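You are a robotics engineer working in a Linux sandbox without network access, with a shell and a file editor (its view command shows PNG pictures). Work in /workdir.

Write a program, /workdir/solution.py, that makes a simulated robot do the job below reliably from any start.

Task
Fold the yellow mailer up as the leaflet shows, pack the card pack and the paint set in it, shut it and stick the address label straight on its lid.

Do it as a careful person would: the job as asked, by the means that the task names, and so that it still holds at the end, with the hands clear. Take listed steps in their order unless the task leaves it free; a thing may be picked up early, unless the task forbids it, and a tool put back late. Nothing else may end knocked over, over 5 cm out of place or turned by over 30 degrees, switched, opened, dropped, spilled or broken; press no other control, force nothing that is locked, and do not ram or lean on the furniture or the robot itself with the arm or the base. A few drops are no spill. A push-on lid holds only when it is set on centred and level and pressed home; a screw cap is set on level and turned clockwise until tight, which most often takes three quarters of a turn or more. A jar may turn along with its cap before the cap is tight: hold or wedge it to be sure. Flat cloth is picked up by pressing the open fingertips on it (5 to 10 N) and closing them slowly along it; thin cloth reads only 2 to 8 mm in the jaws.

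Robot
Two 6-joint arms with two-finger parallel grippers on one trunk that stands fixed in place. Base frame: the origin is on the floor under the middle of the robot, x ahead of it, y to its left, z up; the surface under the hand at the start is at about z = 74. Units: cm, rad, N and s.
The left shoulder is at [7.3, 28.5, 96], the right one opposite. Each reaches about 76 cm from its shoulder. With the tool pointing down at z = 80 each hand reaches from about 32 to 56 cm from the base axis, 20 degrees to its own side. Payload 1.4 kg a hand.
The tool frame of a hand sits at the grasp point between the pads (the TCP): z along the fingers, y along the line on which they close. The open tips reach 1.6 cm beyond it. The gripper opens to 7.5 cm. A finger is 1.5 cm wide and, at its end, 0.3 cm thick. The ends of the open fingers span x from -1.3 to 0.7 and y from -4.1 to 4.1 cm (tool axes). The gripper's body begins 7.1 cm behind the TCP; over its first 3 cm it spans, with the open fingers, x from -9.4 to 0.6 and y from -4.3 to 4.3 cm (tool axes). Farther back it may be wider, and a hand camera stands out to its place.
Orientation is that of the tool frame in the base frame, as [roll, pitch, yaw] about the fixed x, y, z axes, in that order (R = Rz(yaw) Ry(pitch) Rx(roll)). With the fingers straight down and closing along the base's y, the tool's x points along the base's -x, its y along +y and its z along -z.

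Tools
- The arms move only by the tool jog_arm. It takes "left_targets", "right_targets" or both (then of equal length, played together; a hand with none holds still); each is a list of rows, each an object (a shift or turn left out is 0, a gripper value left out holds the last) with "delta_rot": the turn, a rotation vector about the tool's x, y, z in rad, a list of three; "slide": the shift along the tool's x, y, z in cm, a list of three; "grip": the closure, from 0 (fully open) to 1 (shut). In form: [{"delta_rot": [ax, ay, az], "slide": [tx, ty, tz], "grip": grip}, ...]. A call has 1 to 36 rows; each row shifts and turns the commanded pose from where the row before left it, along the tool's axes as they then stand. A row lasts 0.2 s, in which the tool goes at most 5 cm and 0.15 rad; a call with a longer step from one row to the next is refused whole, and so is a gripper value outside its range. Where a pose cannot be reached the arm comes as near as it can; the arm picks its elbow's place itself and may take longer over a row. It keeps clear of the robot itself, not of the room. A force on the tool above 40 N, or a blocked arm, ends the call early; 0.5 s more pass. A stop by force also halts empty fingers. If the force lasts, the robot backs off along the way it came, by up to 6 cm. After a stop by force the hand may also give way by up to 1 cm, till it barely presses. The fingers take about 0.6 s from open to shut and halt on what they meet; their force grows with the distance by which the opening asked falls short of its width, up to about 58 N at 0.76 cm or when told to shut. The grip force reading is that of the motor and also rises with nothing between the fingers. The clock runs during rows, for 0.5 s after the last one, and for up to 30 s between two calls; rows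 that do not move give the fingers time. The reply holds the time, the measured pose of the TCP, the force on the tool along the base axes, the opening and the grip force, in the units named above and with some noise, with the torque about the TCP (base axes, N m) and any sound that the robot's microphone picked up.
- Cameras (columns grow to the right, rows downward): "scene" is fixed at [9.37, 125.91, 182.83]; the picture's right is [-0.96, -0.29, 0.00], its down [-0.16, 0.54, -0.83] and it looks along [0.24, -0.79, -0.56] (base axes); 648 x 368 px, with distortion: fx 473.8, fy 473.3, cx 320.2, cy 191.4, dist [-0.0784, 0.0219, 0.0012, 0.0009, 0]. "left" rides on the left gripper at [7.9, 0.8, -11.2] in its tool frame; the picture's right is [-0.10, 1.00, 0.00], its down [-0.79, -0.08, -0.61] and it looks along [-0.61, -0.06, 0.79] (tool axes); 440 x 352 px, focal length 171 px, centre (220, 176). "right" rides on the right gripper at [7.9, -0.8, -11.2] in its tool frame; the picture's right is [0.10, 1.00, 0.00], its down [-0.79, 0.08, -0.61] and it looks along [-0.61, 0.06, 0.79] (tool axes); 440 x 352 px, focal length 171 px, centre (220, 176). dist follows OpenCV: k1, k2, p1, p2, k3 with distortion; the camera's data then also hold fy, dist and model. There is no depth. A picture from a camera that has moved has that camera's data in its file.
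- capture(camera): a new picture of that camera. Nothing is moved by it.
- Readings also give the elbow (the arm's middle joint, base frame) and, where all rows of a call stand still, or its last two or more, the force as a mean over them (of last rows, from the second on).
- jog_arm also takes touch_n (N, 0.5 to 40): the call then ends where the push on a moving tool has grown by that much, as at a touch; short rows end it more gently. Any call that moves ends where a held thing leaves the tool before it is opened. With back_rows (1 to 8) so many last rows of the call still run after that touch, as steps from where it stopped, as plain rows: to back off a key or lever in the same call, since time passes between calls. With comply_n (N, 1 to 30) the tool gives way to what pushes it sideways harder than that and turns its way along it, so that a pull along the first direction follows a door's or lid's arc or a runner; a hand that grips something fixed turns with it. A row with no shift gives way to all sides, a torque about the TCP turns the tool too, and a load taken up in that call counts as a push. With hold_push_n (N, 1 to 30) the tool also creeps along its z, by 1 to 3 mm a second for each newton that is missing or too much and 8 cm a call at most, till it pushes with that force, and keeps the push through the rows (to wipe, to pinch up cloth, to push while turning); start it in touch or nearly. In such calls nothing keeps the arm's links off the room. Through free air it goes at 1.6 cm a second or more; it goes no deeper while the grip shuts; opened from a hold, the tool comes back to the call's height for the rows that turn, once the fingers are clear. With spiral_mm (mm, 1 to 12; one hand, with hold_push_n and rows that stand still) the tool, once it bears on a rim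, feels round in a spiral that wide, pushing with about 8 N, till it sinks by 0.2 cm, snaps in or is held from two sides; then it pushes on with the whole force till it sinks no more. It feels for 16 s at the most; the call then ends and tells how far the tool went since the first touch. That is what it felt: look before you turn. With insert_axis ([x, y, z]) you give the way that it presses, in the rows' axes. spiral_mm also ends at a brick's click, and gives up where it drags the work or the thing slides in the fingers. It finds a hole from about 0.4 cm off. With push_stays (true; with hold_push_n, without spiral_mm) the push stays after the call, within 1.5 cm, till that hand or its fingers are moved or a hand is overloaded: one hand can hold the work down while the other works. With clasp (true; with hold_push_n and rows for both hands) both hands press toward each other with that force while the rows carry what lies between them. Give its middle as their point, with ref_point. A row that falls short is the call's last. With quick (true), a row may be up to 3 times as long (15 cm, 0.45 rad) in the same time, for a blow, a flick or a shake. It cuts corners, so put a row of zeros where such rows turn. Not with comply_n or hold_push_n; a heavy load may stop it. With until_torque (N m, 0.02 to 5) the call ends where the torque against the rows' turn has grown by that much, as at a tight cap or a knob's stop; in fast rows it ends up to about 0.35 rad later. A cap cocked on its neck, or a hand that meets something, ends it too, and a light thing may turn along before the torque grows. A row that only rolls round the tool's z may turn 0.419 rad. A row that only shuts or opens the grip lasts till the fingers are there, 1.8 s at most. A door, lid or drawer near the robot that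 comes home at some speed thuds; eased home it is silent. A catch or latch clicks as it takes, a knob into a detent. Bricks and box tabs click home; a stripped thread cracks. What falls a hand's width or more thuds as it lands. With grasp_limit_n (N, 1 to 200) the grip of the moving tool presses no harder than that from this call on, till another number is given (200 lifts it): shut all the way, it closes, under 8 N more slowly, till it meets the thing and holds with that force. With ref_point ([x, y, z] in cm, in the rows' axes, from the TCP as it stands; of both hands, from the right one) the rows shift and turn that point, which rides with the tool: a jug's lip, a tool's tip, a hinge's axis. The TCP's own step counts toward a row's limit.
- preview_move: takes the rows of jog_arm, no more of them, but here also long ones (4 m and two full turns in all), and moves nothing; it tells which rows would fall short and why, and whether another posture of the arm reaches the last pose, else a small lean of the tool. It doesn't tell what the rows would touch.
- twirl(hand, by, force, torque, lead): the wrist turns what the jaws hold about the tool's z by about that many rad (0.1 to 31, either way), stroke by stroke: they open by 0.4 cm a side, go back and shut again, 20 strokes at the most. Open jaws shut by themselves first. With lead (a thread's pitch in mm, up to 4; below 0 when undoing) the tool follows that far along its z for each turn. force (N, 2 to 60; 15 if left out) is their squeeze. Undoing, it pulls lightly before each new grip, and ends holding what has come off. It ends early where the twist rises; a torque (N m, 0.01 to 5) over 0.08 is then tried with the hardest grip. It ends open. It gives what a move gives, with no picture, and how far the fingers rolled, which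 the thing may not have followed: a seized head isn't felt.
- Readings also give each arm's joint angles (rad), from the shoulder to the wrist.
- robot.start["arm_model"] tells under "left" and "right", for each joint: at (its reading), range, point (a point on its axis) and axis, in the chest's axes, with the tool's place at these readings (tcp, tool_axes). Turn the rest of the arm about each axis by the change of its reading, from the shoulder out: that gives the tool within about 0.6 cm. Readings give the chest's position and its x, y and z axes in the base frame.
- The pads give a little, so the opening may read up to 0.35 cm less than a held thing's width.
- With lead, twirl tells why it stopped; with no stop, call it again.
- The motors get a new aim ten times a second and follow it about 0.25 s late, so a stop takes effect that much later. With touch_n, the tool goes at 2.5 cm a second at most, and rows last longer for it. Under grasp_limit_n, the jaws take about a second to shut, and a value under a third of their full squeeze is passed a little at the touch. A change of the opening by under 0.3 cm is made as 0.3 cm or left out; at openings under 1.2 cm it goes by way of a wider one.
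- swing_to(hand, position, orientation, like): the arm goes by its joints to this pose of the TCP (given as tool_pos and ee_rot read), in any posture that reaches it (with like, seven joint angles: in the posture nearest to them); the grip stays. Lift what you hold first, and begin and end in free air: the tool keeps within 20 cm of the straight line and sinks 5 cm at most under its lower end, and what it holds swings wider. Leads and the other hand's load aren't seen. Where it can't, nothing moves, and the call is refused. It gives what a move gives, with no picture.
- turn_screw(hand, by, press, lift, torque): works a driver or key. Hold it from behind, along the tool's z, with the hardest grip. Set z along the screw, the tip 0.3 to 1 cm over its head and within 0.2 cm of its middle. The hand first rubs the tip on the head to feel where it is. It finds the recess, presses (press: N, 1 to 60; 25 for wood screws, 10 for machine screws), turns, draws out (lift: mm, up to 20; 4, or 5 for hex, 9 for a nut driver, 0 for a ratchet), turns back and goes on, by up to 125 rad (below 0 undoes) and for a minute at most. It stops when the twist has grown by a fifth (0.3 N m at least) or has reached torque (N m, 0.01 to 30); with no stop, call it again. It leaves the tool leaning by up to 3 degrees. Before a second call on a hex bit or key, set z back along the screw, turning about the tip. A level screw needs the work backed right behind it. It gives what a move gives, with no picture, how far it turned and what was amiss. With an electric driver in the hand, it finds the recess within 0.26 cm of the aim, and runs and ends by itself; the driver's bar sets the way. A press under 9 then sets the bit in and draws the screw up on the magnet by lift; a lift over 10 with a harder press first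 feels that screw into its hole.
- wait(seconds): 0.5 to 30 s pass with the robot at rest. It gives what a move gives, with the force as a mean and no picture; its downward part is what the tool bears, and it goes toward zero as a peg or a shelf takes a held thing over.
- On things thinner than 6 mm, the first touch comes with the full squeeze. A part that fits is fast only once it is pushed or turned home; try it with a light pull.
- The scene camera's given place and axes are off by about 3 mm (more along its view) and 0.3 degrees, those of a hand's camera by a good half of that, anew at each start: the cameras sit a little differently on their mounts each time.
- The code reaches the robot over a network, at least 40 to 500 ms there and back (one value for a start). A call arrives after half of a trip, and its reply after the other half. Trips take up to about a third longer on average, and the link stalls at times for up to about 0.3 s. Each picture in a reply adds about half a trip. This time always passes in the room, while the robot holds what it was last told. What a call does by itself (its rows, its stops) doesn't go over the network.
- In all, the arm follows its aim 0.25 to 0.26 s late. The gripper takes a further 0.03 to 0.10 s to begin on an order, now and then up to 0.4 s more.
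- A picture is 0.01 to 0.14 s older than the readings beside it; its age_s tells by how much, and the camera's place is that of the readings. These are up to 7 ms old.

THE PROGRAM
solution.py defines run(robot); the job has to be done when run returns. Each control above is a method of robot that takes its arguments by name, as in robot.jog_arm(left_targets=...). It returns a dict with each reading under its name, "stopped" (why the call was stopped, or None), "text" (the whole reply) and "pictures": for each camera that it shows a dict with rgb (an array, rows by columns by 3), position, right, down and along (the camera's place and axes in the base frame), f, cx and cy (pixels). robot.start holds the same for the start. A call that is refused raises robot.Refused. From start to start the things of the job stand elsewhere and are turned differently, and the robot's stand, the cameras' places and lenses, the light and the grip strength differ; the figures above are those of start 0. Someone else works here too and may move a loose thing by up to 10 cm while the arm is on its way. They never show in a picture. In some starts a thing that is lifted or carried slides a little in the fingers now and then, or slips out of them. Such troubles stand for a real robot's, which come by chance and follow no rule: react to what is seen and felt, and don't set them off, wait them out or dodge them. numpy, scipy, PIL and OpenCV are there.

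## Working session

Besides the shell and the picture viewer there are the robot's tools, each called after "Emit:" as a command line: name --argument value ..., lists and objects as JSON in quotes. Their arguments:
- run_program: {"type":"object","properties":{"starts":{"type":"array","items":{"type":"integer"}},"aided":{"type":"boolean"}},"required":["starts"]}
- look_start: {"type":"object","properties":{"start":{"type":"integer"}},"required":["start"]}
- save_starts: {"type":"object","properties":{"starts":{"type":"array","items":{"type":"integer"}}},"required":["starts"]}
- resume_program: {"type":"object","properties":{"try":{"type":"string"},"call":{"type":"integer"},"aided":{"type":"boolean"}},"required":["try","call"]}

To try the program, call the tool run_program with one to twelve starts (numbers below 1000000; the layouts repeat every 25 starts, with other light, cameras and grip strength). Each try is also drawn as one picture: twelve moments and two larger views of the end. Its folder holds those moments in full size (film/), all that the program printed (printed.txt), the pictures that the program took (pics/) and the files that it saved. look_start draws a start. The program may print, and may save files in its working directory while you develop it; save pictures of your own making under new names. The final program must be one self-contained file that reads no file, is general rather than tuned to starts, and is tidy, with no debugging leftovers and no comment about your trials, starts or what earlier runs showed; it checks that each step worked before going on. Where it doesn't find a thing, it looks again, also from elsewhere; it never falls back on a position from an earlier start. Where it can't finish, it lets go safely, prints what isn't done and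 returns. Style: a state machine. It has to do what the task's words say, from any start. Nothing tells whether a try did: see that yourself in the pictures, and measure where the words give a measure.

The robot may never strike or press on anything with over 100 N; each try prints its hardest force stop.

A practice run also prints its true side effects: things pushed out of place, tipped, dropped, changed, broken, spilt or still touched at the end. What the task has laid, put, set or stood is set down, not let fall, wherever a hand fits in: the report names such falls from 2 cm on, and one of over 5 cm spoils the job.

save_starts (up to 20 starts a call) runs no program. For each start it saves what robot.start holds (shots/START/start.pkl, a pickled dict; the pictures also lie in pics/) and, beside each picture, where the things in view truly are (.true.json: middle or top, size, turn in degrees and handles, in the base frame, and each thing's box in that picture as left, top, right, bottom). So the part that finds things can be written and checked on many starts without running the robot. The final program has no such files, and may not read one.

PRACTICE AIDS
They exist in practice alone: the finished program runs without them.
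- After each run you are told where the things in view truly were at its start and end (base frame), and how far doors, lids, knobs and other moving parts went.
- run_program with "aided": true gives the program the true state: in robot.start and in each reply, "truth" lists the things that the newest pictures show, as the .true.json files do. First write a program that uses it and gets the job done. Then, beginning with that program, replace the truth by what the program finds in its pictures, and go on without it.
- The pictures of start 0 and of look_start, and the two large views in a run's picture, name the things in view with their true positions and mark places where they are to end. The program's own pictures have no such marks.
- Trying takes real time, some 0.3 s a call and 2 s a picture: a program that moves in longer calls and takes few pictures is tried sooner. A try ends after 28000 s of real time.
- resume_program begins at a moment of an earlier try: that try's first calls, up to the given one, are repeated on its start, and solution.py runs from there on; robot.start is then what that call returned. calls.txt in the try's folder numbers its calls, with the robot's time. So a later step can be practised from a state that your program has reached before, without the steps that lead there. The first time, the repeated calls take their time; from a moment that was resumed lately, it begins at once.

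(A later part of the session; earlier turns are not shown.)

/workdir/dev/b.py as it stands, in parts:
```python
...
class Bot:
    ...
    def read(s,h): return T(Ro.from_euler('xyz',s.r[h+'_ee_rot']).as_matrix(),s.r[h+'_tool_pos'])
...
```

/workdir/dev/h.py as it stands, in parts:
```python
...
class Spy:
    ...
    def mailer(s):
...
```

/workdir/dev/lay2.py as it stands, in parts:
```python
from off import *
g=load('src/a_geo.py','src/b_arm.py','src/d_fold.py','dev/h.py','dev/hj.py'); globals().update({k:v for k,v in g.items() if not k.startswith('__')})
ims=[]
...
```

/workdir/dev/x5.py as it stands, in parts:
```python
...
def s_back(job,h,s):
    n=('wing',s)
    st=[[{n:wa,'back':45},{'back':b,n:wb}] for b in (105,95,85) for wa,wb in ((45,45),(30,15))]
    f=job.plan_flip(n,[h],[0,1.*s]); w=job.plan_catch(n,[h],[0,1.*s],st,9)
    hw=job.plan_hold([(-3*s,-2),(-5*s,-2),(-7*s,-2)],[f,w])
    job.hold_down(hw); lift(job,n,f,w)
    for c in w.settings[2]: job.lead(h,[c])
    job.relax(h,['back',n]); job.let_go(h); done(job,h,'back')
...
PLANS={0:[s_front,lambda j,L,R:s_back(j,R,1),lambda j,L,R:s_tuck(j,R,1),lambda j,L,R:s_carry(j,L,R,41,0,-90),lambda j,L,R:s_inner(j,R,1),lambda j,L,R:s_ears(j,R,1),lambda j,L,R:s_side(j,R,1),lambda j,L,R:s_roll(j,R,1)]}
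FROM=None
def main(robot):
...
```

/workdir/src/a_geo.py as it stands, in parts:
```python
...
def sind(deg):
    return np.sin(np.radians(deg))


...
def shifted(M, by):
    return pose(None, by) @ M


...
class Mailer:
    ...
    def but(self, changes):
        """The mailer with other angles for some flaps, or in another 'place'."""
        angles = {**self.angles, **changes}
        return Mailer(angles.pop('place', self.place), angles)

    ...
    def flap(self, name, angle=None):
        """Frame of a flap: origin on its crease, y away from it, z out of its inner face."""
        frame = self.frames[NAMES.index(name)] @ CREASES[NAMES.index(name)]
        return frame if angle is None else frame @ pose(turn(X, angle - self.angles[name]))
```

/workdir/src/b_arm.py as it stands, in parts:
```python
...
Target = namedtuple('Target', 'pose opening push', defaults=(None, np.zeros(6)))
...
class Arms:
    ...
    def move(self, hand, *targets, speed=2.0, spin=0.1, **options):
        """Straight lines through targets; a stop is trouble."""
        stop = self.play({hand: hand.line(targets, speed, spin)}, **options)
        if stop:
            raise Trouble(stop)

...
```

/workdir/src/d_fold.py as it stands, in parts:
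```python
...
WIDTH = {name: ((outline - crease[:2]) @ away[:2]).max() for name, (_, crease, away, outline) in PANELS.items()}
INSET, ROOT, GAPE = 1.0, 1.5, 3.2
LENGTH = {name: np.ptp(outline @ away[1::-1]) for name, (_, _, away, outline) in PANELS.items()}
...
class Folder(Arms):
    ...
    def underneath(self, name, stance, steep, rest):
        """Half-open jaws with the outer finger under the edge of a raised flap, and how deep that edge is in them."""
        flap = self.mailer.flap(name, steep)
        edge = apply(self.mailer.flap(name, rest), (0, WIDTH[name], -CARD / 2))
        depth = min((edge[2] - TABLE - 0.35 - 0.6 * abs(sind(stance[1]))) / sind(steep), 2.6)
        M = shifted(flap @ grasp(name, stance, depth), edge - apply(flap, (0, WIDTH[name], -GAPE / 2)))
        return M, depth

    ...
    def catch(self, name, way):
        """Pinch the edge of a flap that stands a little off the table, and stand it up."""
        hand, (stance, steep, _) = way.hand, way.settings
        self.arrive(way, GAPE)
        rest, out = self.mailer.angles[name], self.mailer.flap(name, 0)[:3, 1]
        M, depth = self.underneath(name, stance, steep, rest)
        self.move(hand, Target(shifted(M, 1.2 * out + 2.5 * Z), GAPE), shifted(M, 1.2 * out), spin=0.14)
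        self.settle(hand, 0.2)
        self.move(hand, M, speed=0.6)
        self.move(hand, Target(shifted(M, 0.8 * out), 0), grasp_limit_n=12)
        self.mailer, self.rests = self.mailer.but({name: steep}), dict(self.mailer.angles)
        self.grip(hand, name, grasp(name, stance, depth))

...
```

```bash
cd /workdir; cat > dev/lg <<'EOF'
#!/bin/bash
# lg run [from-pattern]
sed -n "/${2:-.}/,\$p" /workdir/runs/$1/out.txt | grep -v '^#.* o[0-9.]* $' | grep -v '^== CK.*XX' | cut -c1-150
EOF
chmod +x dev/lg; dev/lg 031_start1
```

```text
 > flip a flap left ((4.5, 25, 1), 48) cost 1.3 k2 j4:2.8 Lo/finger4:3.1
 > catch a flap right ((-7, -12, -1), 77, (, fr=145)) cost 3.9 k3 trunk/cam:0.3 Rfe/finger2:0.7
#11 20s l [-4.4 -6.7 2.7] m[0.13 0.1 0.09] 0.6° F [-1 -3 17] o4.72 fr=16 
 flip False 16.5
#22 34s l [-4.5 -7.3 3.1] m[0.02 -0.67 0.71] 1.1° F [-1 -4 18] o5.46 fr=67 
#23 36s l [-4.5 -8.7 3.2] m[0.01 -0.02 -0.06] 0.2° F [-1 1 -1] o7.50 fr=30 
 flip True 30.1
== CK 24 flipped t=36 fr=30
#28 42s r [6.8 -10.5 1.1] m[-0.16 -0.18 0.13] 0.2° F [-1 0 2] o3.21 fr=20 
#30 45s r [6.9 -9.2 0.9] m[-0.07 -0.12 -0.11] 0.6° F [0 -2 1] o3.21 |box -0.1 0.3 0.0 1° t0 
#31 46s r [6.7 -9.3 1.5] m[-0.33 0.63 0.48] 1.8° F [0 -2 5] o2.32 fr=26 |box 0.0 0.7 0.0 -0° t0 
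#32 48s r [6.3 -5.9 4.6] m[-0.72 0.84 0.98] 3.1° F [3 -2 2] o0.27 fr=71 ba=2 |box -0.4 1.4 0.1 -1° t2 
#34 50s r [5.8 -5.6 4.3] m[-1.21 1.1 0.63] 3.8° F [-1 1 3] o0.27 ba=-0 |box -0.9 1.6 0.0 1° t0 
#35 55s r [6.3 -2.5 3 ] m[-0.66 0.46 0.85] 2.0° F [2 -1 8] o0.29 Rfe=-6 fr=140 Lfe=-6 |box -0.3 0.0 -0.1 -0° t0 
#36 59s r [6.7 -7.3 4.4] m[-0.25 -0.63 0.73] 1.2° F [1 -1 10] o0.27 Rfe=-1 fr=78 Lfe=-1 |box -0.2 -0.8 -0.1 -0° t0 
#37 62s r [8.5 -8.4 10.2] m[0.08 -0.12 -0.09] 0.0° F [-1 1 -2] o2.95 fr=73 |box -0.2 -0.8 0.0 -0° t0 
 => front fr=73 [34.3 -1.6] -108
== CK 38 front t=62 fr=73
 > flip a flap right ((1.0, 25, 1), 36) cost 1.6 k2 Rbe/finger2:4.0 reach:6.8
 > catch a flap right ((1.0, -12, 1), 63, (Rw=30 ba=45, ba=85 Rw=15)) cost 2.6 k1 goods/finger5:1.9 tu/finger1:5.1
 > hold the mailer down left xy -3.4 -2.1 yaw -14 tilt 17 cost 0.9 k1 fr/body:2.5 other:5.4
 flip False 0.5
 flip False 0.4
 flip False 0.3
 flip False 0.5
 flip False 0.3
== CK 92 flipped t=139 fr=73
TROUBLE the flap is not between the fingers
```

```bash
cd /workdir; sed -n '1,14p;/#4[0-9] /p;/#5[0-9] /p' runs/031_start1/out.txt | cut -c1-150
```

```text
 > flip a flap left ((4.5, 25, 1), 48) cost 1.3 k2 j4:2.8 Lo/finger4:3.1
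 > catch a flap right ((-7, -12, -1), 77, (, fr=145)) cost 3.9 k3 trunk/cam:0.3 Rfe/finger2:0.7
#1 2s r [30.9 -6.3 19.5] m[0.06 -0.01 0.03] 0.2° F [-0 2 0] o7.50 
#2 8s l [-4.5 -8.6 5.6] m[-0.03 0.09 0.09] 0.2° F [2 2 -0] o7.50 
#4 9s l [-4.6 -8.6 0.9] m[-0.14 0.01 -0.06] 0.2° F [-1 1 2] o7.50 
#5 10s l [-4.6 -8.7 0.9] m[-0.13 -0.01 -0.05] 0.2° F [-1 -0 1] o7.50 
#6 11s l [-4.6 -8.9 0.9] m[-0.08 -0.2 -0.11] 0.1° F [0 1 0] o7.50 
#7 12s l [-4.6 -8.7 0.9] m[-0.06 -0.04 -0.06] 0.2° F [-2 -1 1] o7.50 
#8 13s l [-4.5 -8.6 0.5] m[-0.03 0.06 0.26] 1.2° F [-1 4 20] o7.45 
#9 15s l [-4.5 -8.6 0.5] m[0.03 -0.14 0.25] 1.4° F [-2 -1 18] o7.11 
#11 20s l [-4.4 -6.7 2.7] m[0.13 0.1 0.09] 0.6° F [-1 -3 17] o4.72 fr=16 
#12 21s l [-4.4 -8.7 3.4] m[0.14 -0.02 0.12] 0.4° F [0 2 -2] o7.46 
 flip False 16.5
#14 23s l [-4.3 -8.6 1.2] m[0.23 0.1 0.22] 0.2° F [0 1 2] o7.46 
#40 69s l [-2.8 -1.8 6.6] m[0.17 0.21 0.17] 0.5° F [-1 -4 0] o0.41 
#42 72s l [-2.9 -2.2 0.7] m[0.06 -0.21 0.34] 1.1° F [-1 -2 24] o0.41 
#43 75s r [11.3 17.3 5.5] m[0.31 -0.15 0.04] 0.1° F [1 -2 -0] o7.50 
#45 76s r [11 17.3 1.1] m[0.05 -0.19 0.08] 0.3° F [-1 1 1] o7.50 
#46 77s r [10.9 17.5 0.9] m[-0.03 0.01 -0.05] 0.3° F [2 -2 1] o7.50 
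#47 79s r [11 17.3 0.4] m[0 -0.15 0.09] 1.8° F [-2 -0 16] o7.46 
#48 80s r [10.6 17.2 0.3] m[0.26 -0.35 0.03] 1.5° F [-1 0 19] o6.79 
#51 85s r [8.7 17.2 1.7] m[-0.55 -0.26 -0.23] 1.9° F [3 -2 17] o3.67 
#52 87s r [10.9 17.5 3.1] m[-0.02 -0.04 -0.23] 0.3° F [-2 2 -1] o7.48 
#54 88s r [11 17.4 0.6] m[0.02 -0.15 -0.34] 0.7° F [-1 1 -0] o7.48 
#55 89s r [11 17.4 0.9] m[0.06 -0.05 -0.1 ] 0.2° F [-1 2 -1] o7.48 
#56 90s r [11.1 17.4 0.9] m[0.12 -0.13 -0.04] 0.3° F [-0 -0 -0] o7.48 
#57 91s r [10.9 17.6 1.1] m[-0.06 0.08 0.1 ] 0.2° F [-1 -1 -2] o7.48 
#58 92s r [11 17.4 0.4] m[0.01 -0.1 0.1 ] 1.9° F [-3 -0 17] o7.43 
#59 94s r [10.5 17.2 0.4] m[0.17 -0.29 0.06] 1.2° F [-0 -1 17] o6.27 
```

```bash
cd /workdir; python3 - <<'EOF'
s=open('src/d_fold.py').read()
s=s.replace("INSET, ROOT, GAPE = 1.0, 1.5, 3.2","INSET, ROOT, GAPE = 1.0, 1.5, 4.6")
s=s.replace("/ sind(steep), 2.6)","/ sind(steep), 2.2)")
old=s[s.index("        self.move(hand, M, speed=0.6)\n"):s.index("        self.mailer, self.rests = self.mailer.but({name: steep}), dict")]
new='''        near = depth * np.tan(np.radians(steep - rest)) + 0.6
        closed = shifted(M, (near - GAPE) / 2 * self.mailer.flap(name, steep)[:3, 2])
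        self.move(hand, M, Target(closed, near), speed=0.6)
        self.move(hand, Target(shifted(closed, 0.5 * out), 0), grasp_limit_n=12)
'''
s=s.replace(old,new)
open('src/d_fold.py','w').write(s)
s=open('dev/x5.py').read()
s=s.replace("[0,1.*s]","[-.5*s,0]").replace("FROM=None","FROM=('031_start1',38,1)")
open('dev/x5.py','w').write(s)
EOF
dev/mk dev/x5.py
```

```text
(no output)
```

Emit:
resume_program --try "031_start1" --call 38 --aided true

```text
start 1: the program ran to its end; ended at 129 s after 43 calls; force stops 0; side effects: parcel is still touched; picture: runs/032_start1/film.png
truly, at the start (base frame, cm): yellow mailer middle [36.7, 1.4, 74.1], turned -88.0 degrees; card pack middle [44.5, -31.8, 76.0], turned -172.0 degrees; yellow mailer inside top [37.1, 1.4, 74.3], turned -88.0 degrees; paint set middle [45.1, -41.8, 76.0], turned -179.0 degrees; address label middle [42.7, 30.3, 81.5], turned -73.0 degrees; yellow mailer left front ear middle [27.6, 12.8, 74.1], turned to -0.0 degrees (shut 90.0, open 0.0); yellow mailer left outer wall middle [36.4, 13.8, 74.1], turned to -0.0 degrees (shut 90.0, open 0.0); yellow mailer left wall top middle [36.3, 17.2, 74.1], turned to 0.0 degrees (shut 90.0, open 0.0); yellow mailer front wall middle [27.8, 1.2, 74.1], turned to 0.0 degrees (shut 90.0, open 0.0); yellow mailer left inner wall middle [36.2, 20.5, 74.1], turned to 0.0 degrees (shut 90.0, open 0.0); yellow mailer left back ear middle [45.2, 13.3, 74.1], turned to 0.0 degrees (shut 90.0, open 0.0); yellow mailer back wall middle [45.7, 1.7, 74.1], turned to -0.0 degrees (shut 90.0, open 0.0); yellow mailer right inner wall middle [37.2, -17.7, 74.1], turned to 0.0 degrees (shut 90.0, open 0.0); yellow mailer right wall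 top middle [37.1, -14.3, 74.1], turned to 0.0 degrees (shut 90.0, open 0.0); yellow mailer right front ear middle [28.2, -10.4, 74.1], turned to -0.0 degrees (shut 90.0, open 0.0); yellow mailer right outer wall middle [37.1, -11.0, 74.1], turned to -0.0 degrees (shut 90.0, open 0.0)
truly, at the end (base frame, cm): yellow mailer middle [34.3, -1.7, 74.1], turned -109.0 degrees; card pack middle [44.5, -31.8, 76.0], turned -172.0 degrees; yellow mailer inside top [34.7, -1.8, 74.3], turned -109.0 degrees; paint set middle [45.1, -41.8, 76.0], turned -179.0 degrees; address label middle [42.7, 30.3, 81.5], turned -73.0 degrees; yellow mailer front wall middle [27.9, 0.6, 77.0], turned to 72.9 degrees (shut 90.0, open 0.0); yellow mailer left outer wall middle [38.4, 10.0, 74.2], turned to 0.6 degrees (shut 90.0, open 0.0); yellow mailer left front ear middle [31.8, 11.5, 76.9], turned to -1.1 degrees (shut 90.0, open 0.0); yellow mailer right lid wing middle [45.3, -16.3, 81.6], turned to 28.0 degrees (shut 90.0, open 0.0); yellow mailer back wall middle [42.4, -4.5, 75.7], turned to 31.1 degrees (shut 90.0, open 0.0); yellow mailer left wall top middle [39.6, 13.2, 74.2], turned to 0.0 degrees (shut 90.0, open 0.0); yellow mailer left back ear middle [46.1, 6.5, 75.7], turned to 0.1 degrees (shut 90.0, open 0.0); yellow mailer right back ear middle [38.4, -15.4, 75.7], turned to 0.9 degrees (shut 90.0, open 0.0); yellow mailer left inner wall middle [40.7, 16.4, 74.2], turned to 0.0 degrees (shut 90.0, open 0.0); yellow mailer right front ear middle [24.1, -10.4, 76.9], turned to -1.1 degrees (shut 90.0, open 0.0); yellow mailer right outer wall middle [30.2, -13.4, 74.2], turned to 0.0 degrees (shut 90.0, open 0.0)
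truly, parts that move: yellow mailer left front ear turns from 90 (shut) to 0 (open) degrees: -0 at the start, -5.7 to -0 on the way, -1.1 at the end; yellow mailer left outer wall turns from 90 (shut) to 0 (open) degrees: -0 at the start, -0 to 0.6 on the way, 0.6 at the end; yellow mailer left wall top turns from 90 (shut) to 0 (open) degrees: 0 at the start, 0 to 0 on the way, 0 at the end; yellow mailer front wall turns from 90 (shut) to 0 (open) degrees: 0 at the start, 0 to 140.5 on the way, 72.9 at the end; yellow mailer left inner wall turns from 90 (shut) to 0 (open) degrees: 0 at the start, 0 to 0 on the way, 0 at the end; yellow mailer left back ear turns from 90 (shut) to 0 (open) degrees: 0 at the start, 0 to 0.1 on the way, 0.1 at the end; yellow mailer back wall turns from 90 (shut) to 0 (open) degrees: -0 at the start, -0.3 to 68.9 on the way, 31.1 at the end; yellow mailer right inner wall turns from 90 (shut) to 0 (open) degrees: 0 at the start, 0 to 0 on the way, -0 at the end
```

```bash
cd /workdir; dev/lg 032_start1
```

```text
 > flip a flap right ((0, 25, 1), 36) cost 1.6 k1 goods/finger3:3.9 tu/finger1:4.7
 > catch a flap right ((-0.5, -12, 1), 55, (Rw=30 ba=45, ba=95 Rw=15)) cost 2.8 k4 j3:0.9 trunk/link3:2.8
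 > hold the mailer down left xy -3.4 -2.1 yaw -44 tilt 17 cost 0.8 k0 other:2.7 fr/finger0:4.9
#53 86s r [10 18.3 2.2] m[0.83 -0.18 0.27] 2.2° F [1 1 17] o4.79 Rw=41 
#54 88s r [10.8 18.6 3.2] m[-0.2 0.07 -0.14] 0.3° F [-2 3 -1] o7.48 Rw=12 
 flip True 12.2
#63 100s r [9.9 18 2.1] m[0.89 -0.45 0.35] 2.2° F [4 -2 16] o4.75 Rw=52 
#64 101s r [11 18.3 3.5] m[0.09 -0.19 0.24] 0.3° F [0 -1 -0] o7.50 Rw=22 
 flip True 22.0
== CK 65 flipped t=101 fr=73 Rw=22
#71 110s r [11.8 18.7 1.3] m[-0.15 -0.3 0.2 ] 1.4° F [0 -1 2] o1.15 Rw=20 
#72 112s r [10.4 18.7 3.5] m[0.13 -0.3 0.42] 1.9° F [1 0 1] o0.21 Rw=52 
#74 114s r [9.6 18.9 1.1] m[0.41 -0.07 -0.34] 0.8° F [2 -5 1] o1.57 Rw=38 
#75 116s r [9 18.9 1.6] m[-0.17 -0.05 0.13] 1.5° F [1 -0 3] o0.21 Rw=53 
#77 120s r [9.7 14.9 9.6] m[0.07 0.31 -0.42] 1.1° F [-1 4 -4] o0.21 Rw=31 ba=39 li=6 
#78 124s r [10.8 5.7 12.6] m[0.99 1.35 -0.56] 7.8° F [2 8 0] o0.22 Rw=16 ba=69 li=21 |box 0.3 -0.7 -0.1 -6° t0  the left forearm leant on something, u
#79 127s r [9.9 14.2 9.9] m[0.24 0.06 -0.39] 1.7° F [-1 0 -2] o0.21 Rw=24 ba=44 li=4 |box 0.0 0.0 -0.1 -1° t0  the left forearm leant on something, up
#80 129s r [16.1 13 13.1] m[0.14 -0.05 -0.12] 0.7° F [-0 0 -2] o3.01 Rw=28 ba=31 |box 0.0 0.0 -0.1 -1° t0 
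 => back fr=73 ba=31 li=4 Rw=28 [34.3 -1.7] -109
== CK 81 back t=129 fr=73 ba=31 Rw=28 li=4
  best [-0.   1.4  3.7  3.7  3.3  0.5  3.7  3.6  3.3] right (at 4.4 4.6 slant 15 f1, 60.1, (ba=75 tu=20, ba=105 tu=5, ba=135 tu=5)) reach:-0.0 j4:2.6
TROUBLE no room to pinch a flap
```

```bash
cd /workdir; ls; ls dev src; wc -l src/*.py dev/*.py; cat src/a_geo.py
```

```text
dev
pics
runs
shots
solution.py
src
start0
v
dev:
b.py
build.sh
c1.py
cal.pkl
cal.py
cal2.py
colfit.py
colfit2.py
colfit3.py
d_old.py
e1.py
e10.py
e2.py
e3.py
e4.py
e5.py
e6.py
e7.py
e8.py
e9.py
flat.py
geo.py
h.py
hj.py
k.py
kin0.py
lay.py
lay2.py
lg
mk
mk.sh
mont.py
o
off.py
offrun.py
rect.py
src_bak1
stiff.py
t1.py
t2.py
t3.py
t4.py
t5.py
tab.py
u.py
x1.py
x2.py
x3.py
x4.py
x5.py
x6.py

src:
a_geo.py
b_arm.py
d_fold.py
   310 src/a_geo.py
   238 src/b_arm.py
   374 src/d_fold.py
    73 dev/b.py
    70 dev/c1.py
    20 dev/cal.py
    29 dev/cal2.py
    31 dev/colfit.py
    12 dev/colfit2.py
    23 dev/colfit3.py
   314 dev/d_old.py
    12 dev/e1.py
    18 dev/e10.py
    21 dev/e2.py
    14 dev/e3.py
    30 dev/e4.py
    23 dev/e5.py
    32 dev/e6.py
    27 dev/e7.py
    19 dev/e8.py
    18 dev/e9.py
    43 dev/flat.py
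    14 dev/geo.py
    66 dev/h.py
    59 dev/hj.py
    52 dev/k.py
    19 dev/kin0.py
    11 dev/lay.py
    16 dev/lay2.py
    19 dev/mont.py
    23 dev/off.py
     3 dev/offrun.py
    35 dev/rect.py
    19 dev/stiff.py
    15 dev/t1.py
    21 dev/t2.py
    17 dev/t3.py
    14 dev/t4.py
    18 dev/t5.py
     9 dev/tab.py
    18 dev/u.py
     6 dev/x1.py
    30 dev/x2.py
    37 dev/x3.py
    37 dev/x4.py
    61 dev/x5.py
    13 dev/x6.py
  2383 total
from collections import namedtuple
from functools import cached_property, partial
from itertools import product

import cv2
import numpy as np
from scipy.ndimage import map_coordinates
from scipy.optimize import least_squares
from scipy.spatial.distance import cdist
from scipy.spatial.transform import Rotation

# ---------------------------------------------------------------- geometry

X, Y, Z = np.eye(3)
TABLE = 74.0


def vec(*values):
    return np.array(values, float)


def unit(v):
    return np.asarray(v, float) / np.linalg.norm(v)


def sind(deg):
    return np.sin(np.radians(deg))


def cosd(deg):
    return np.cos(np.radians(deg))


def wrap(deg, period=360):
    return (deg + period / 2) % period - period / 2


def turn(axis, deg):
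    """Rotation matrix about an axis."""
    x, y, z = unit(axis)
    K = np.array([[0, -z, y], [z, 0, -x], [-y, x, 0]])
    return np.eye(3) + sind(deg) * K + (1 - cosd(deg)) * K @ K


def pose(R=None, p=(0, 0, 0)):
    M = np.zeros(np.shape(p)[:-1] + (4, 4))
    M[..., :3, :3] = np.eye(3) if R is None else R
    M[..., :3, 3], M[..., 3, 3] = p, 1
    return M


def flat_pose(x, y, yaw, z=TABLE):
    return pose(turn(Z, yaw), (x, y, z))


def yaw_of(M):
    return np.degrees(np.arctan2(M[1, 0], M[0, 0]))


def twist(x):
    """Pose from a rotation vector and a shift."""
    return pose(Rotation.from_rotvec(x[:3]).as_matrix(), x[3:6])


def inv(M):
    return pose(M[:3, :3].T, -M[:3, :3].T @ M[:3, 3])


def apply(M, points):
    """Move points by a pose, or sets of points by a stack of poses."""
    shift = M[:3, 3] if M.ndim == 2 else M[..., None, :3, 3]
    return np.asarray(points, float) @ M[..., :3, :3].swapaxes(-1, -2) + shift


def shifted(M, by):
    return pose(None, by) @ M


def rotvec(R):
    return Rotation.from_matrix(R).as_rotvec()


def distance(A, B):
    """Shift (cm) and turn (rad) between two poses."""
    cosine = (np.sum(A[:3, :3] * B[:3, :3]) - 1) / 2
    return np.linalg.norm(A[:3, 3] - B[:3, 3]), np.arccos(np.clip(cosine, -1, 1))


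def blend(A, B, t):
    step = rotvec(A[:3, :3].T @ B[:3, :3])
    return pose(A[:3, :3] @ Rotation.from_rotvec(step * t).as_matrix(),
                A[:3, 3] * (1 - t) + B[:3, 3] * t)


def aim(z, x):
    """Tool orientation with the fingers along z and the camera side toward x."""
    z = unit(z)
    x = unit(x - z * np.dot(x, z))
    return np.column_stack([x, np.cross(z, x), z])


def tip_at(R, point, side=0.0):
    """Tool pose with a fingertip, `side` cm off the middle, at a point."""
    return pose(R, np.asarray(point, float) - R @ vec(0, side, TIP))


# ---------------------------------------------------------------- arm model

TIP = 1.6
OPEN = 7.5
LIMITS = np.array([[-2.58, 3.02], [-1.536, 2.06], [0.035, 3.054],
                   [-1.536, 1.536], [0.035, 3.107], [-2.06, 2.06]])
STIFFNESS = vec(80, 80, 80, 10, 10, 10)
FRICTION = np.radians([0.15, 0.5, 0.35, 0.3, 0.28, 0.33])
FLANGE = np.array([[0, 0, 1], [0, 1, 0], [-1, 0, 0.0]])
HAND = vec(16.63, 0, -4.4)
UPPER, FORE, WRIST = 26.4, vec(24.5, 0, 6), 7.4


def rot(axis, angle):
    """Rotation matrices about a coordinate axis (0, 1 or 2), for any array of angles."""
    i, j = (axis + 1) % 3, (axis + 2) % 3
    R = np.zeros(np.shape(angle) + (3, 3))
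    R[..., axis, axis] = 1
    R[..., i, i] = R[..., j, j] = np.cos(angle)
    R[..., j, i] = np.sin(angle)
    R[..., i, j] = -R[..., j, i]
    return R


def chain(side, q):
    """Tool poses, joint places and joint axes; side is +1 (left) or -1."""
    q = np.moveaxis(q, -1, 0)
    R = rot(2, -side * q[0])
    root = vec(6, 30 * side, 96) + 0 * R[..., 0]
    shoulder, across, vertical = root + 2 * R[..., 0], R[..., 1], R[..., 2]
    R = R @ rot(1, q[1])
    elbow = shoulder + UPPER * R[..., 2]
    R = R @ rot(1, q[2] - np.pi / 2)
    pitch = elbow + R @ FORE
    R = R @ rot(1, q[3])
    wrist, up = pitch + WRIST * R[..., 0], R[..., 2]
    R = R @ rot(2, side * (q[4] - np.pi / 2)) @ rot(0, -side * q[5])
    places = np.stack([root, shoulder, elbow, pitch, wrist, wrist], -2)
    axes = np.stack([-side * vertical, across, across, across, side * up, -side * R[..., 0]], -2)
    return pose(R @ FLANGE, wrist + R @ HAND), places, axes


def inverse(side, M):
    """Joint angles for tool poses, and by how much the arm is short of full stretch."""
    R = M[..., :3, :3] @ FLANGE.T
    x, y, z = np.moveaxis(M[..., :3, 3] - R @ HAND - vec(6, 30 * side, 96), -1, 0)
    bearing = np.arctan2(y, x)
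    L = rot(2, -bearing) @ R
    yaw, pitch = np.arcsin(np.clip(L[..., 1, 0], -1, 1)), np.arctan2(-L[..., 2, 0], L[..., 0, 0])
    N = rot(2, -yaw) @ rot(1, -pitch) @ L
    out, up = np.hypot(x, y) - 2 - WRIST * np.cos(pitch), z + WRIST * np.sin(pitch)
    fore, reach = np.hypot(FORE[0], FORE[2]), np.hypot(out, up)
    bend = np.arccos(np.clip((reach ** 2 - UPPER ** 2 - fore ** 2) / (2 * UPPER * fore), -1, 1))
    q1 = np.arctan2(out, up) - np.arctan2(fore * np.sin(bend), UPPER + fore * np.cos(bend))
    q2 = bend + np.arctan2(FORE[2], FORE[0])
    q = np.stack([-side * bearing, q1, q2, pitch - q1 - q2 + np.pi / 2,
                  side * yaw + np.pi / 2, -side * np.arctan2(N[..., 2, 1], N[..., 1, 1])], -1)
    return q, UPPER + fore - reach


def torques(side, q, force, point, moment=(0, 0, 0)):
    """Joint torques (N m) that exert a force at a point, and a moment."""
    _, places, axes = chain(side, q)
    return np.sum(axes * (np.cross((point - places) / 100, force) + moment), axis=1)


def weight_torques(side, q):
    M, P, axes = chain(side, q)
    centres = np.array([(P[1] + P[2]) / 2, (P[2] + P[3]) / 2, P[3], P[4], apply(M, (-4, 0, -9))])
    weights = vec(1.3, 1.0, 0.45, 0.4, 0.9) * 0.098
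    carried = np.array([[1, 1, 1, 1, 1], [1, 1, 1, 1, 1], [0, 1, 1, 1, 1],
                        [0, 0, 0, 1, 1], [0, 0, 0, 0, 1], [0, 0, 0, 0, 1]]) * weights
    lever = carried @ centres - carried.sum(1)[:, None] * P
    return axes[:, 1] * lever[:, 0] - axes[:, 0] * lever[:, 1]


def true_pose(side, q, errors, load=0.0):
    """Where the tool is. The errors: joint offsets, camera mount, stand, sag (six of each)."""
    middle = pose(None, (37, 0, TABLE))
    M = chain(side, q + errors[:6] + errors[18:24] * (weight_torques(side, q) - load))[0]
    return middle @ twist(errors[12:18]) @ inv(middle) @ M


# Balls (x, y, z, radius) that cover one finger and the rest of a hand.
FINGER = np.array([[0, .2, .3, .45], [-1, .2, 0, .4], [0, .4, -1.5, .6], [-2, .4, -1.6, .5],
                   [0, .6, -3.2, .7], [-3, .6, -3.2, .7], [-1.5, .7, -3.5, .7],
                   [-.3, .9, -5.2, 1], [-3, .9, -5.3, 1], [-5.6, .9, -5.3, 1],
                   [-.5, 1.1, -7, 1.1], [-4.4, 1.1, -7, 1.1], [-8.3, 1.1, -7, 1.1]])
BODY = np.array([[x, y, -8.8, 1.8] for x in (-1.1, -4.4, -7.7) for y in (-2.6, 0, 2.6)]
                + [[-4.4, 0, -12.5, 3.5], [7.9, 1, -11.5, 2], [7.9, -1, -11.5, 2],
                   [4.8, 0, -12, 1.3], [2, 0, -12, 1.3]])


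HAND_BALLS = np.vstack([FINGER, FINGER * (1, -1, 1, 1), BODY])
JAW_TRAVEL = np.repeat([Y / 2, -Y / 2, 0 * Y], (len(FINGER), len(FINGER), len(BODY)), axis=0)
RADII = np.r_[HAND_BALLS[:, 3], 5.6, 3.8, 3.8, 4.5, 4.3, 4.8, 4.0]
FINGERS = 2 * len(FINGER)


def arm_balls(side, M, opening):
    """Centres of the balls that cover a hand, its wrist and its forearm."""
    _, places, axes = chain(side, inverse(side, M)[0])
    elbow, pitch, wrist = np.moveaxis(places[..., 2:5, :], -2, 0)
    up, back = side * axes[..., 4, :], (elbow - pitch) / np.linalg.norm(FORE)
    links = [wrist + 3 * up, wrist - 2.5 * up, pitch - 3 * side * axes[..., 3, :], pitch,
             (pitch + wrist) / 2 + 4 * up, pitch + 6 * back, pitch + 12 * back]
    hand = apply(M, HAND_BALLS[:, :3] + np.multiply.outer(opening, JAW_TRAVEL))
    return np.concatenate([hand, np.stack(links, -2)], -2)


# ---------------------------------------------------------------- the mailer
# Its frame: origin on the table under the middle of the base, X to the right,
# Y toward the lid. Flaps that come in pairs are keyed (name, +1 or -1 along X).

CARD = 0.3


def mirrored(half):
    return half + [(-x, y) for x, y in half[::-1]]


def mailer_panels():
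    """name: (parent, middle of the crease, direction away from it, outline)."""
    panels = {
        'base': (None, (0, 0), (0, 1), mirrored([(9.32, -5.91), (9.32, 5.91)])),
        'front': ('base', (0, -5.91), (0, -1), mirrored([(8.99, -11.95), (8.99, -5.91)])),
        'back': ('base', (0, 5.91), (0, 1), mirrored([(8.99, 5.91), (8.99, 11.97)])),
        'lid': ('back', (0, 11.97), (0, 1), mirrored([(8.22, 11.97), (8.22, 23.46)])),
        'tuck': ('lid', (0, 23.46), (0, 1), mirrored(
            [(7.75, 23.46), (7.75, 27), (7.5, 27.9), (6.7, 28.65), (5.6, 28.95)]))}
    ear = [(8.99, 6.15), (14.5, 6.15), (14.5, 10.15), (12.3, 11.65), (8.99, 11.85)]
    pairs = {
        'front ear': ('front', (8.99, -9), [(x, -y) for x, y in ear[::-1]]),
        'back ear': ('back', (8.99, 9), ear),
        'wing': ('lid', (8.22, 18.5), [(8.22, 12.05), (9.5, 12.6), (11, 13.7), (12.4, 15.5), (13.4, 17.1),
                                       (13.45, 19), (13.3, 21.1), (8.22, 22.9)]),
        'outer': ('base', (9.32, 0), [(9.32, -5.95), (15.44, -5.95), (15.44, 5.95), (9.32, 5.95)]),
        'rim': ('outer', (15.44, 0), [(15.44, -5.65), (16.11, -5.65), (16.11, 5.65), (15.44, 5.65)]),
        'inner': ('rim', (16.11, 0), [(16.11, -5.65), (22, -5.35), (22, 5.35), (16.11, 5.65)])}
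    for s in (1, -1):
        for name, (parent, (x, y), outline) in pairs.items():
            panels[name, s] = ((parent, s) if parent in pairs else parent, (s * x, y), (s, 0),
                               [(s * a, b) for a, b in outline[::s]])
    return {name: (parent, vec(*crease, CARD / 2), vec(*away, 0), np.array(outline, float))
            for name, (parent, crease, away, outline) in panels.items()}


PANELS = mailer_panels()
NAMES = list(PANELS)
CREASES = np.array([pose(np.column_stack([np.cross(away, Z), away, Z]), crease) for _, crease, away, _ in PANELS.values()])
UNCREASE = np.linalg.inv(CREASES)


def edge_lines(outline):
    """Outward normal and offset of each edge of a convex outline, padded to ten."""
    along = np.roll(outline, -1, 0) - outline
    normals = along[:, ::-1] * (1, -1) / np.linalg.norm(along, axis=1)[:, None]
    return np.resize(np.c_[normals, -np.sum(outline * normals, 1)], (10, 3))


EDGE_LINES = np.array([edge_lines(panel[3]) for panel in PANELS.values()])


def beside_panels(local):
    """How far points, given in each panel's own frame, lie outside its outline."""
    return (EDGE_LINES[..., :2] @ local[..., :2].swapaxes(-1, -2) + EDGE_LINES[..., 2:]).max(-2)


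def in_frames(frames, points):
    """Points in the frame of each panel."""
    return (points[..., None, :, :] - frames[..., None, :3, 3]) @ frames[..., :3, :3]


def panel_gaps(frames, centres):
    """Distance of each panel (rows) from each point (columns)."""
    local = in_frames(frames, centres)
    return np.hypot(np.maximum(beside_panels(local), 0), local[..., 2] - CARD / 2) - CARD / 2


class Mailer:
    """Where the mailer lies and how far each flap is folded (degrees)."""

    def __init__(self, place, angles=()):
        self.place = place
        self.angles = {**dict.fromkeys(PANELS, 0.0), **dict(angles)}

    def but(self, changes):
        """The mailer with other angles for some flaps, or in another 'place'."""
        angles = {**self.angles, **changes}
        return Mailer(angles.pop('place', self.place), angles)

    @cached_property
    def frames(self):
        """For each panel, the pose that takes its flat outline to where it is."""
        bends = CREASES @ pose(rot(0, np.radians([self.angles[name] for name in NAMES])), 0 * CREASES[:, 0, :3]) @ UNCREASE
        frames = {None: self.place}
        for name, bend in zip(NAMES, bends):
            frames[name] = frames[PANELS[name][0]] @ bend
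        return np.array([frames[name] for name in NAMES])

    def flap(self, name, angle=None):
        """Frame of a flap: origin on its crease, y away from it, z out of its inner face."""
        frame = self.frames[NAMES.index(name)] @ CREASES[NAMES.index(name)]
        return frame if angle is None else frame @ pose(turn(X, angle - self.angles[name]))
```

```bash
cd /workdir; cat src/b_arm.py
```

```text
# ---------------------------------------------------------------- moving

class Trouble(Exception):
    """A step could not be done as planned; the job looks again and retries."""


# A true tool pose, the jaws' opening, and the force and moment to exert there.
Target = namedtuple('Target', 'pose opening push', defaults=(None, np.zeros(6)))
USUAL_ERRORS = np.r_[np.zeros(18), 0, 0.001, -0.0005, 0.009, 0.013, 0.006]


def pressing(M, opening, force, side=0.0):
    """Target that exerts a force with the fingertips, `side` cm off the middle."""
    lever = M[:3, :3] @ vec(0, side, TIP) / 100
    return Target(M, opening, np.r_[force, np.cross(lever, force)])


class Hand:
    """One arm: its readings, its calibration and what it was last told."""

    def __init__(self, side, reply):
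        self.side, self.name = side, 'left' if side > 0 else 'right'
        self.errors = USUAL_ERRORS.copy()
        self.busy = None
        self.update(reply)
        self.rebase()

    def update(self, reply):
        R = Rotation.from_euler('xyz', reply[self.name + '_ee_rot']).as_matrix()
        self.read = pose(R, reply[self.name + '_tool_pos'])
        self.q = inverse(self.side, self.read)[0]
        self.opening = reply[self.name + '_opening']

    def rebase(self):
        """Take the measured pose as the commanded one, as the robot does after a stop."""
        self.commanded, self.commanded_q, self.wanted_q = self.read, self.q, self.q
        self.lead, self.trim = np.zeros(6), np.zeros(6)
        self.target = Target(self.pose, self.opening)

    @property
    def load(self):
        """Joint torques beyond friction."""
        lag = self.commanded_q - self.q
        return (lag - np.clip(lag, -FRICTION, FRICTION)) * STIFFNESS

    @property
    def pose(self):
        return true_pose(self.side, self.q, self.errors, self.load)

    def tip(self, side=0):
        return apply(self.pose, (0, side * self.opening / 2, TIP))

    def joints_for(self, M):
        """The joint readings at which the tool truly has this pose."""
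        read = M
        for _ in range(3):
            q, _ = inverse(self.side, read)
            read = chain(self.side, q)[0] @ inv(true_pose(self.side, q, self.errors)) @ M
        return inverse(self.side, read)[0]

    def room(self, M):
        """How far poses are from the arm's limits, in a measure like centimetres."""
        q, slack = inverse(self.side, M)
        q = q - self.errors[:6]
        return np.minimum(20 * np.minimum(q - LIMITS[:, 0], LIMITS[:, 1] - q).min(-1), 2 * slack) - 1.2

    def balls(self):
        return arm_balls(self.side, self.target.pose, self.target.opening)

    def command(self, target):
        """Pose to command for a target: ahead of it by the friction and the load."""
        q = self.joints_for(target.pose)
        self.lead = np.clip(self.lead + 3 * (q - self.wanted_q), -FRICTION, FRICTION)
        self.wanted_q, self.target = q, target
        load = torques(self.side, q, target.push[:3], target.pose[:3, 3], target.push[3:])
        q = q + self.lead + self.trim + load * (1 / STIFFNESS + self.errors[18:24])
        self.commanded_q = np.clip(q, LIMITS[:, 0] + 0.01, LIMITS[:, 1] - 0.01)
        return chain(self.side, self.commanded_q)[0]

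    def line(self, targets, speed, spin):
        """Targets at even steps along straight lines."""
        steps, last = [], self.target
        for goal in targets:
            goal = goal if isinstance(goal, Target) else Target(goal)
            if goal.opening is None:
                goal = goal._replace(opening=last.opening)
            shift, angle = distance(last.pose, goal.pose)
            count = int(np.ceil(max(shift / speed, angle / spin, abs(goal.opening - last.opening) / 1.5,
                                    np.abs(goal.push - last.push).max() / 6, 0.5)))
            for t in np.arange(1, count + 1) / count:
                steps.append(Target(blend(last.pose, goal.pose, t), last.opening * (1 - t) + goal.opening * t,
                                    last.push * (1 - t) + goal.push * t))
            last = goal
        return steps


def block(M, size):
    """An obstacle: a box that stands on the pose M."""
    return inv(M @ pose(None, (0, 0, size[2] / 2))), vec(*size) / 2


def outside(obstacle, points):
    """Distance of points from an obstacle."""
    into, half = obstacle
    beyond = np.abs(apply(into, points)) - half
    return np.linalg.norm(np.maximum(beyond, 0), axis=-1) + np.minimum(beyond.max(-1), 0)


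FIXTURES = {'table': block(flat_pose(60, 0, 0, TABLE - 10), (120, 240, 10)),
            'trunk': block(flat_pose(0, 0, 0, 60), (35, 90, 29.5)),
            'leaflet': block(flat_pose(78, 0, 0), (22, 200, 30))}


class Arms:
    """Both arms, with a map of what they must keep clear of."""

    def __init__(self, robot):
        self.robot = robot
        self.hands = {side: Hand(side, robot.start) for side in (1, -1)}
        self.obstacles = dict(FIXTURES)
        self.mailer = None
        self.random = np.random.default_rng(0)

    def other(self, hand):
        return self.hands[-hand.side]

    def take(self, reply):
        for hand in self.hands.values():
            hand.update(reply)
        return reply

    def wait(self, seconds):
        return self.take(self.robot.wait(seconds=seconds))

    def play(self, paths, **options):
        """Run targets, one a row, for one hand or both. Returns why it stopped, if it did."""
        rows = {hand: [] for hand in paths}
        for i in range(max(map(len, paths.values()))):
            goals = {hand: hand.command(path[min(i, len(path) - 1)]) for hand, path in paths.items()}
            gaps = np.array([distance(hand.commanded, M) for hand, M in goals.items()])
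            count = int(np.ceil(max((gaps / (4.8, 0.145)).max(), 0.5)))
            for hand, M in goals.items():
                begin = hand.commanded
                for t in np.arange(1, count + 1) / count:
                    step = inv(hand.commanded) @ blend(begin, M, t)
                    hand.commanded = hand.commanded @ step
                    rows[hand].append({'slide': step[:3, 3].tolist(), 'delta_rot': rotvec(step[:3, :3]).tolist(),
                                       'grip': float(np.clip(1 - hand.target.opening / OPEN, 0, 1))})
                hand.commanded = M
        for i in range(0, max(map(len, rows.values())), 36):
            batch = {hand.name + '_targets': mine[i:i + 36] for hand, mine in rows.items()}
            reply = self.take(self.robot.jog_arm(**batch, **options))
            if reply['stopped'] or 'short' in reply['text']:
                for hand in paths:
                    hand.rebase()
                return reply['stopped'] or 'a pose was out of reach'
        return None

    def move(self, hand, *targets, speed=2.0, spin=0.1, **options):
        """Straight lines through targets; a stop is trouble."""
        stop = self.play({hand: hand.line(targets, speed, spin)}, **options)
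        if stop:
            raise Trouble(stop)

    def settle(self, hand, tolerance=0.12):
        """In free air, take out what is left between the tool and its target."""
        for _ in range(3):
            shift, angle = distance(hand.pose, hand.target.pose)
            if shift < tolerance and angle < 0.012:
                return
            miss = hand.wanted_q - hand.q
            lead = np.where(np.abs(miss) > 0.0015, np.sign(miss) * FRICTION, hand.lead)
            hand.trim = np.clip(hand.trim + 0.8 * miss * (lead * hand.lead > 0), -0.02, 0.02)
            hand.lead = lead
            self.move(hand, hand.target)

    # -- clearance and routes

    def clearance(self, hand, poses, opening, frames, touching=(), partner=None):
        """For each pose, the least gap of an arm from the room, the mailer's panels and the other arm.

        The fingers may meet whatever `touching` names."""
        centres = arm_balls(hand.side, poses, opening)
        gaps = panel_gaps(frames, centres) - RADII
        gaps[:, [name in touching for name in NAMES], :FINGERS] = np.inf
        gaps = [gaps.min((1, 2))]
        for name, obstacle in self.obstacles.items():
            gaps.append((outside(obstacle, centres) - RADII)[:, FINGERS * (name in touching):].min(1))
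        if partner is not None:
            apart = cdist(centres.reshape(-1, 3), partner.reshape(-1, 3)) - np.resize(RADII, partner.size // 3)
            gaps.append((apart.min(1).reshape(len(poses), -1) - RADII).min(1) - 1)
        return np.min(gaps, axis=0)

    def route(self, hand, goal, opening):
        """A path of poses to the goal that is straight in the joints between a few waypoints."""
        begin, side = hand.target.pose, hand.side
        gaps = partial(self.clearance, hand, opening=max(opening, hand.target.opening),
                       frames=self.mailer.frames, partner=self.other(hand).balls())
        ends = np.array([begin, goal])
        tight = gaps(ends)

        def leg(a, b):
            count = int(np.ceil(max(np.abs((b - a) * (50, 50, 40, 32, 28, 22)).sum() / 4.5, 1)))
            poses = chain(side, np.linspace(a, b, count + 1)[1:])[0]
            need = (tight - 0.3 + 0.15 * cdist(poses[:, :3, 3], ends[:, :3, 3])).min(1)
            return list(poses) if np.all(gaps(poses) >= np.minimum(need, 2.0)) else None

        rest = vec(0.1, 0.1, 1.4, 1.2, 1.57, 0)
        for attempt in range(400):
            lifts = self.random.uniform(0, min(attempt, 15), 2) * (attempt > 0)
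            stops = [inverse(side, M)[0] for M in
                     (begin, shifted(begin, lifts[0] * Z), shifted(goal, lifts[1] * Z), goal)]
            if attempt > 12:
                middle = (stops[1] + stops[2]) / 2
                stops.insert(2, middle + (rest - middle) * self.random.uniform(0, 1.2, 6))
            stops[1:-1] = np.clip(stops[1:-1], LIMITS[:, 0] + 0.12, LIMITS[:, 1] - 0.12)
            path = []
            for a, b in zip(stops, stops[1:]):
                poses = leg(a, b)
                if poses is None:
                    break
                path += poses
            else:
                return path
        raise Trouble('no free way for the %s hand' % hand.name)

    def travel(self, hand, goal, opening=None):
        """Go through free air to a pose."""
        opening = hand.target.opening if opening is None else opening
        path, kept = self.route(hand, goal, opening), [hand.target.pose]
        for M, after in zip(path, path[1:]):
            shift, angle = distance(kept[-1], after)
            if shift > 4.3 or angle > 0.125:
                kept.append(M)
        hand.trim = np.zeros(6)
        self.move(hand, *(Target(M, opening) for M in kept[1:] + [goal]), speed=4.5, spin=0.135)
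```

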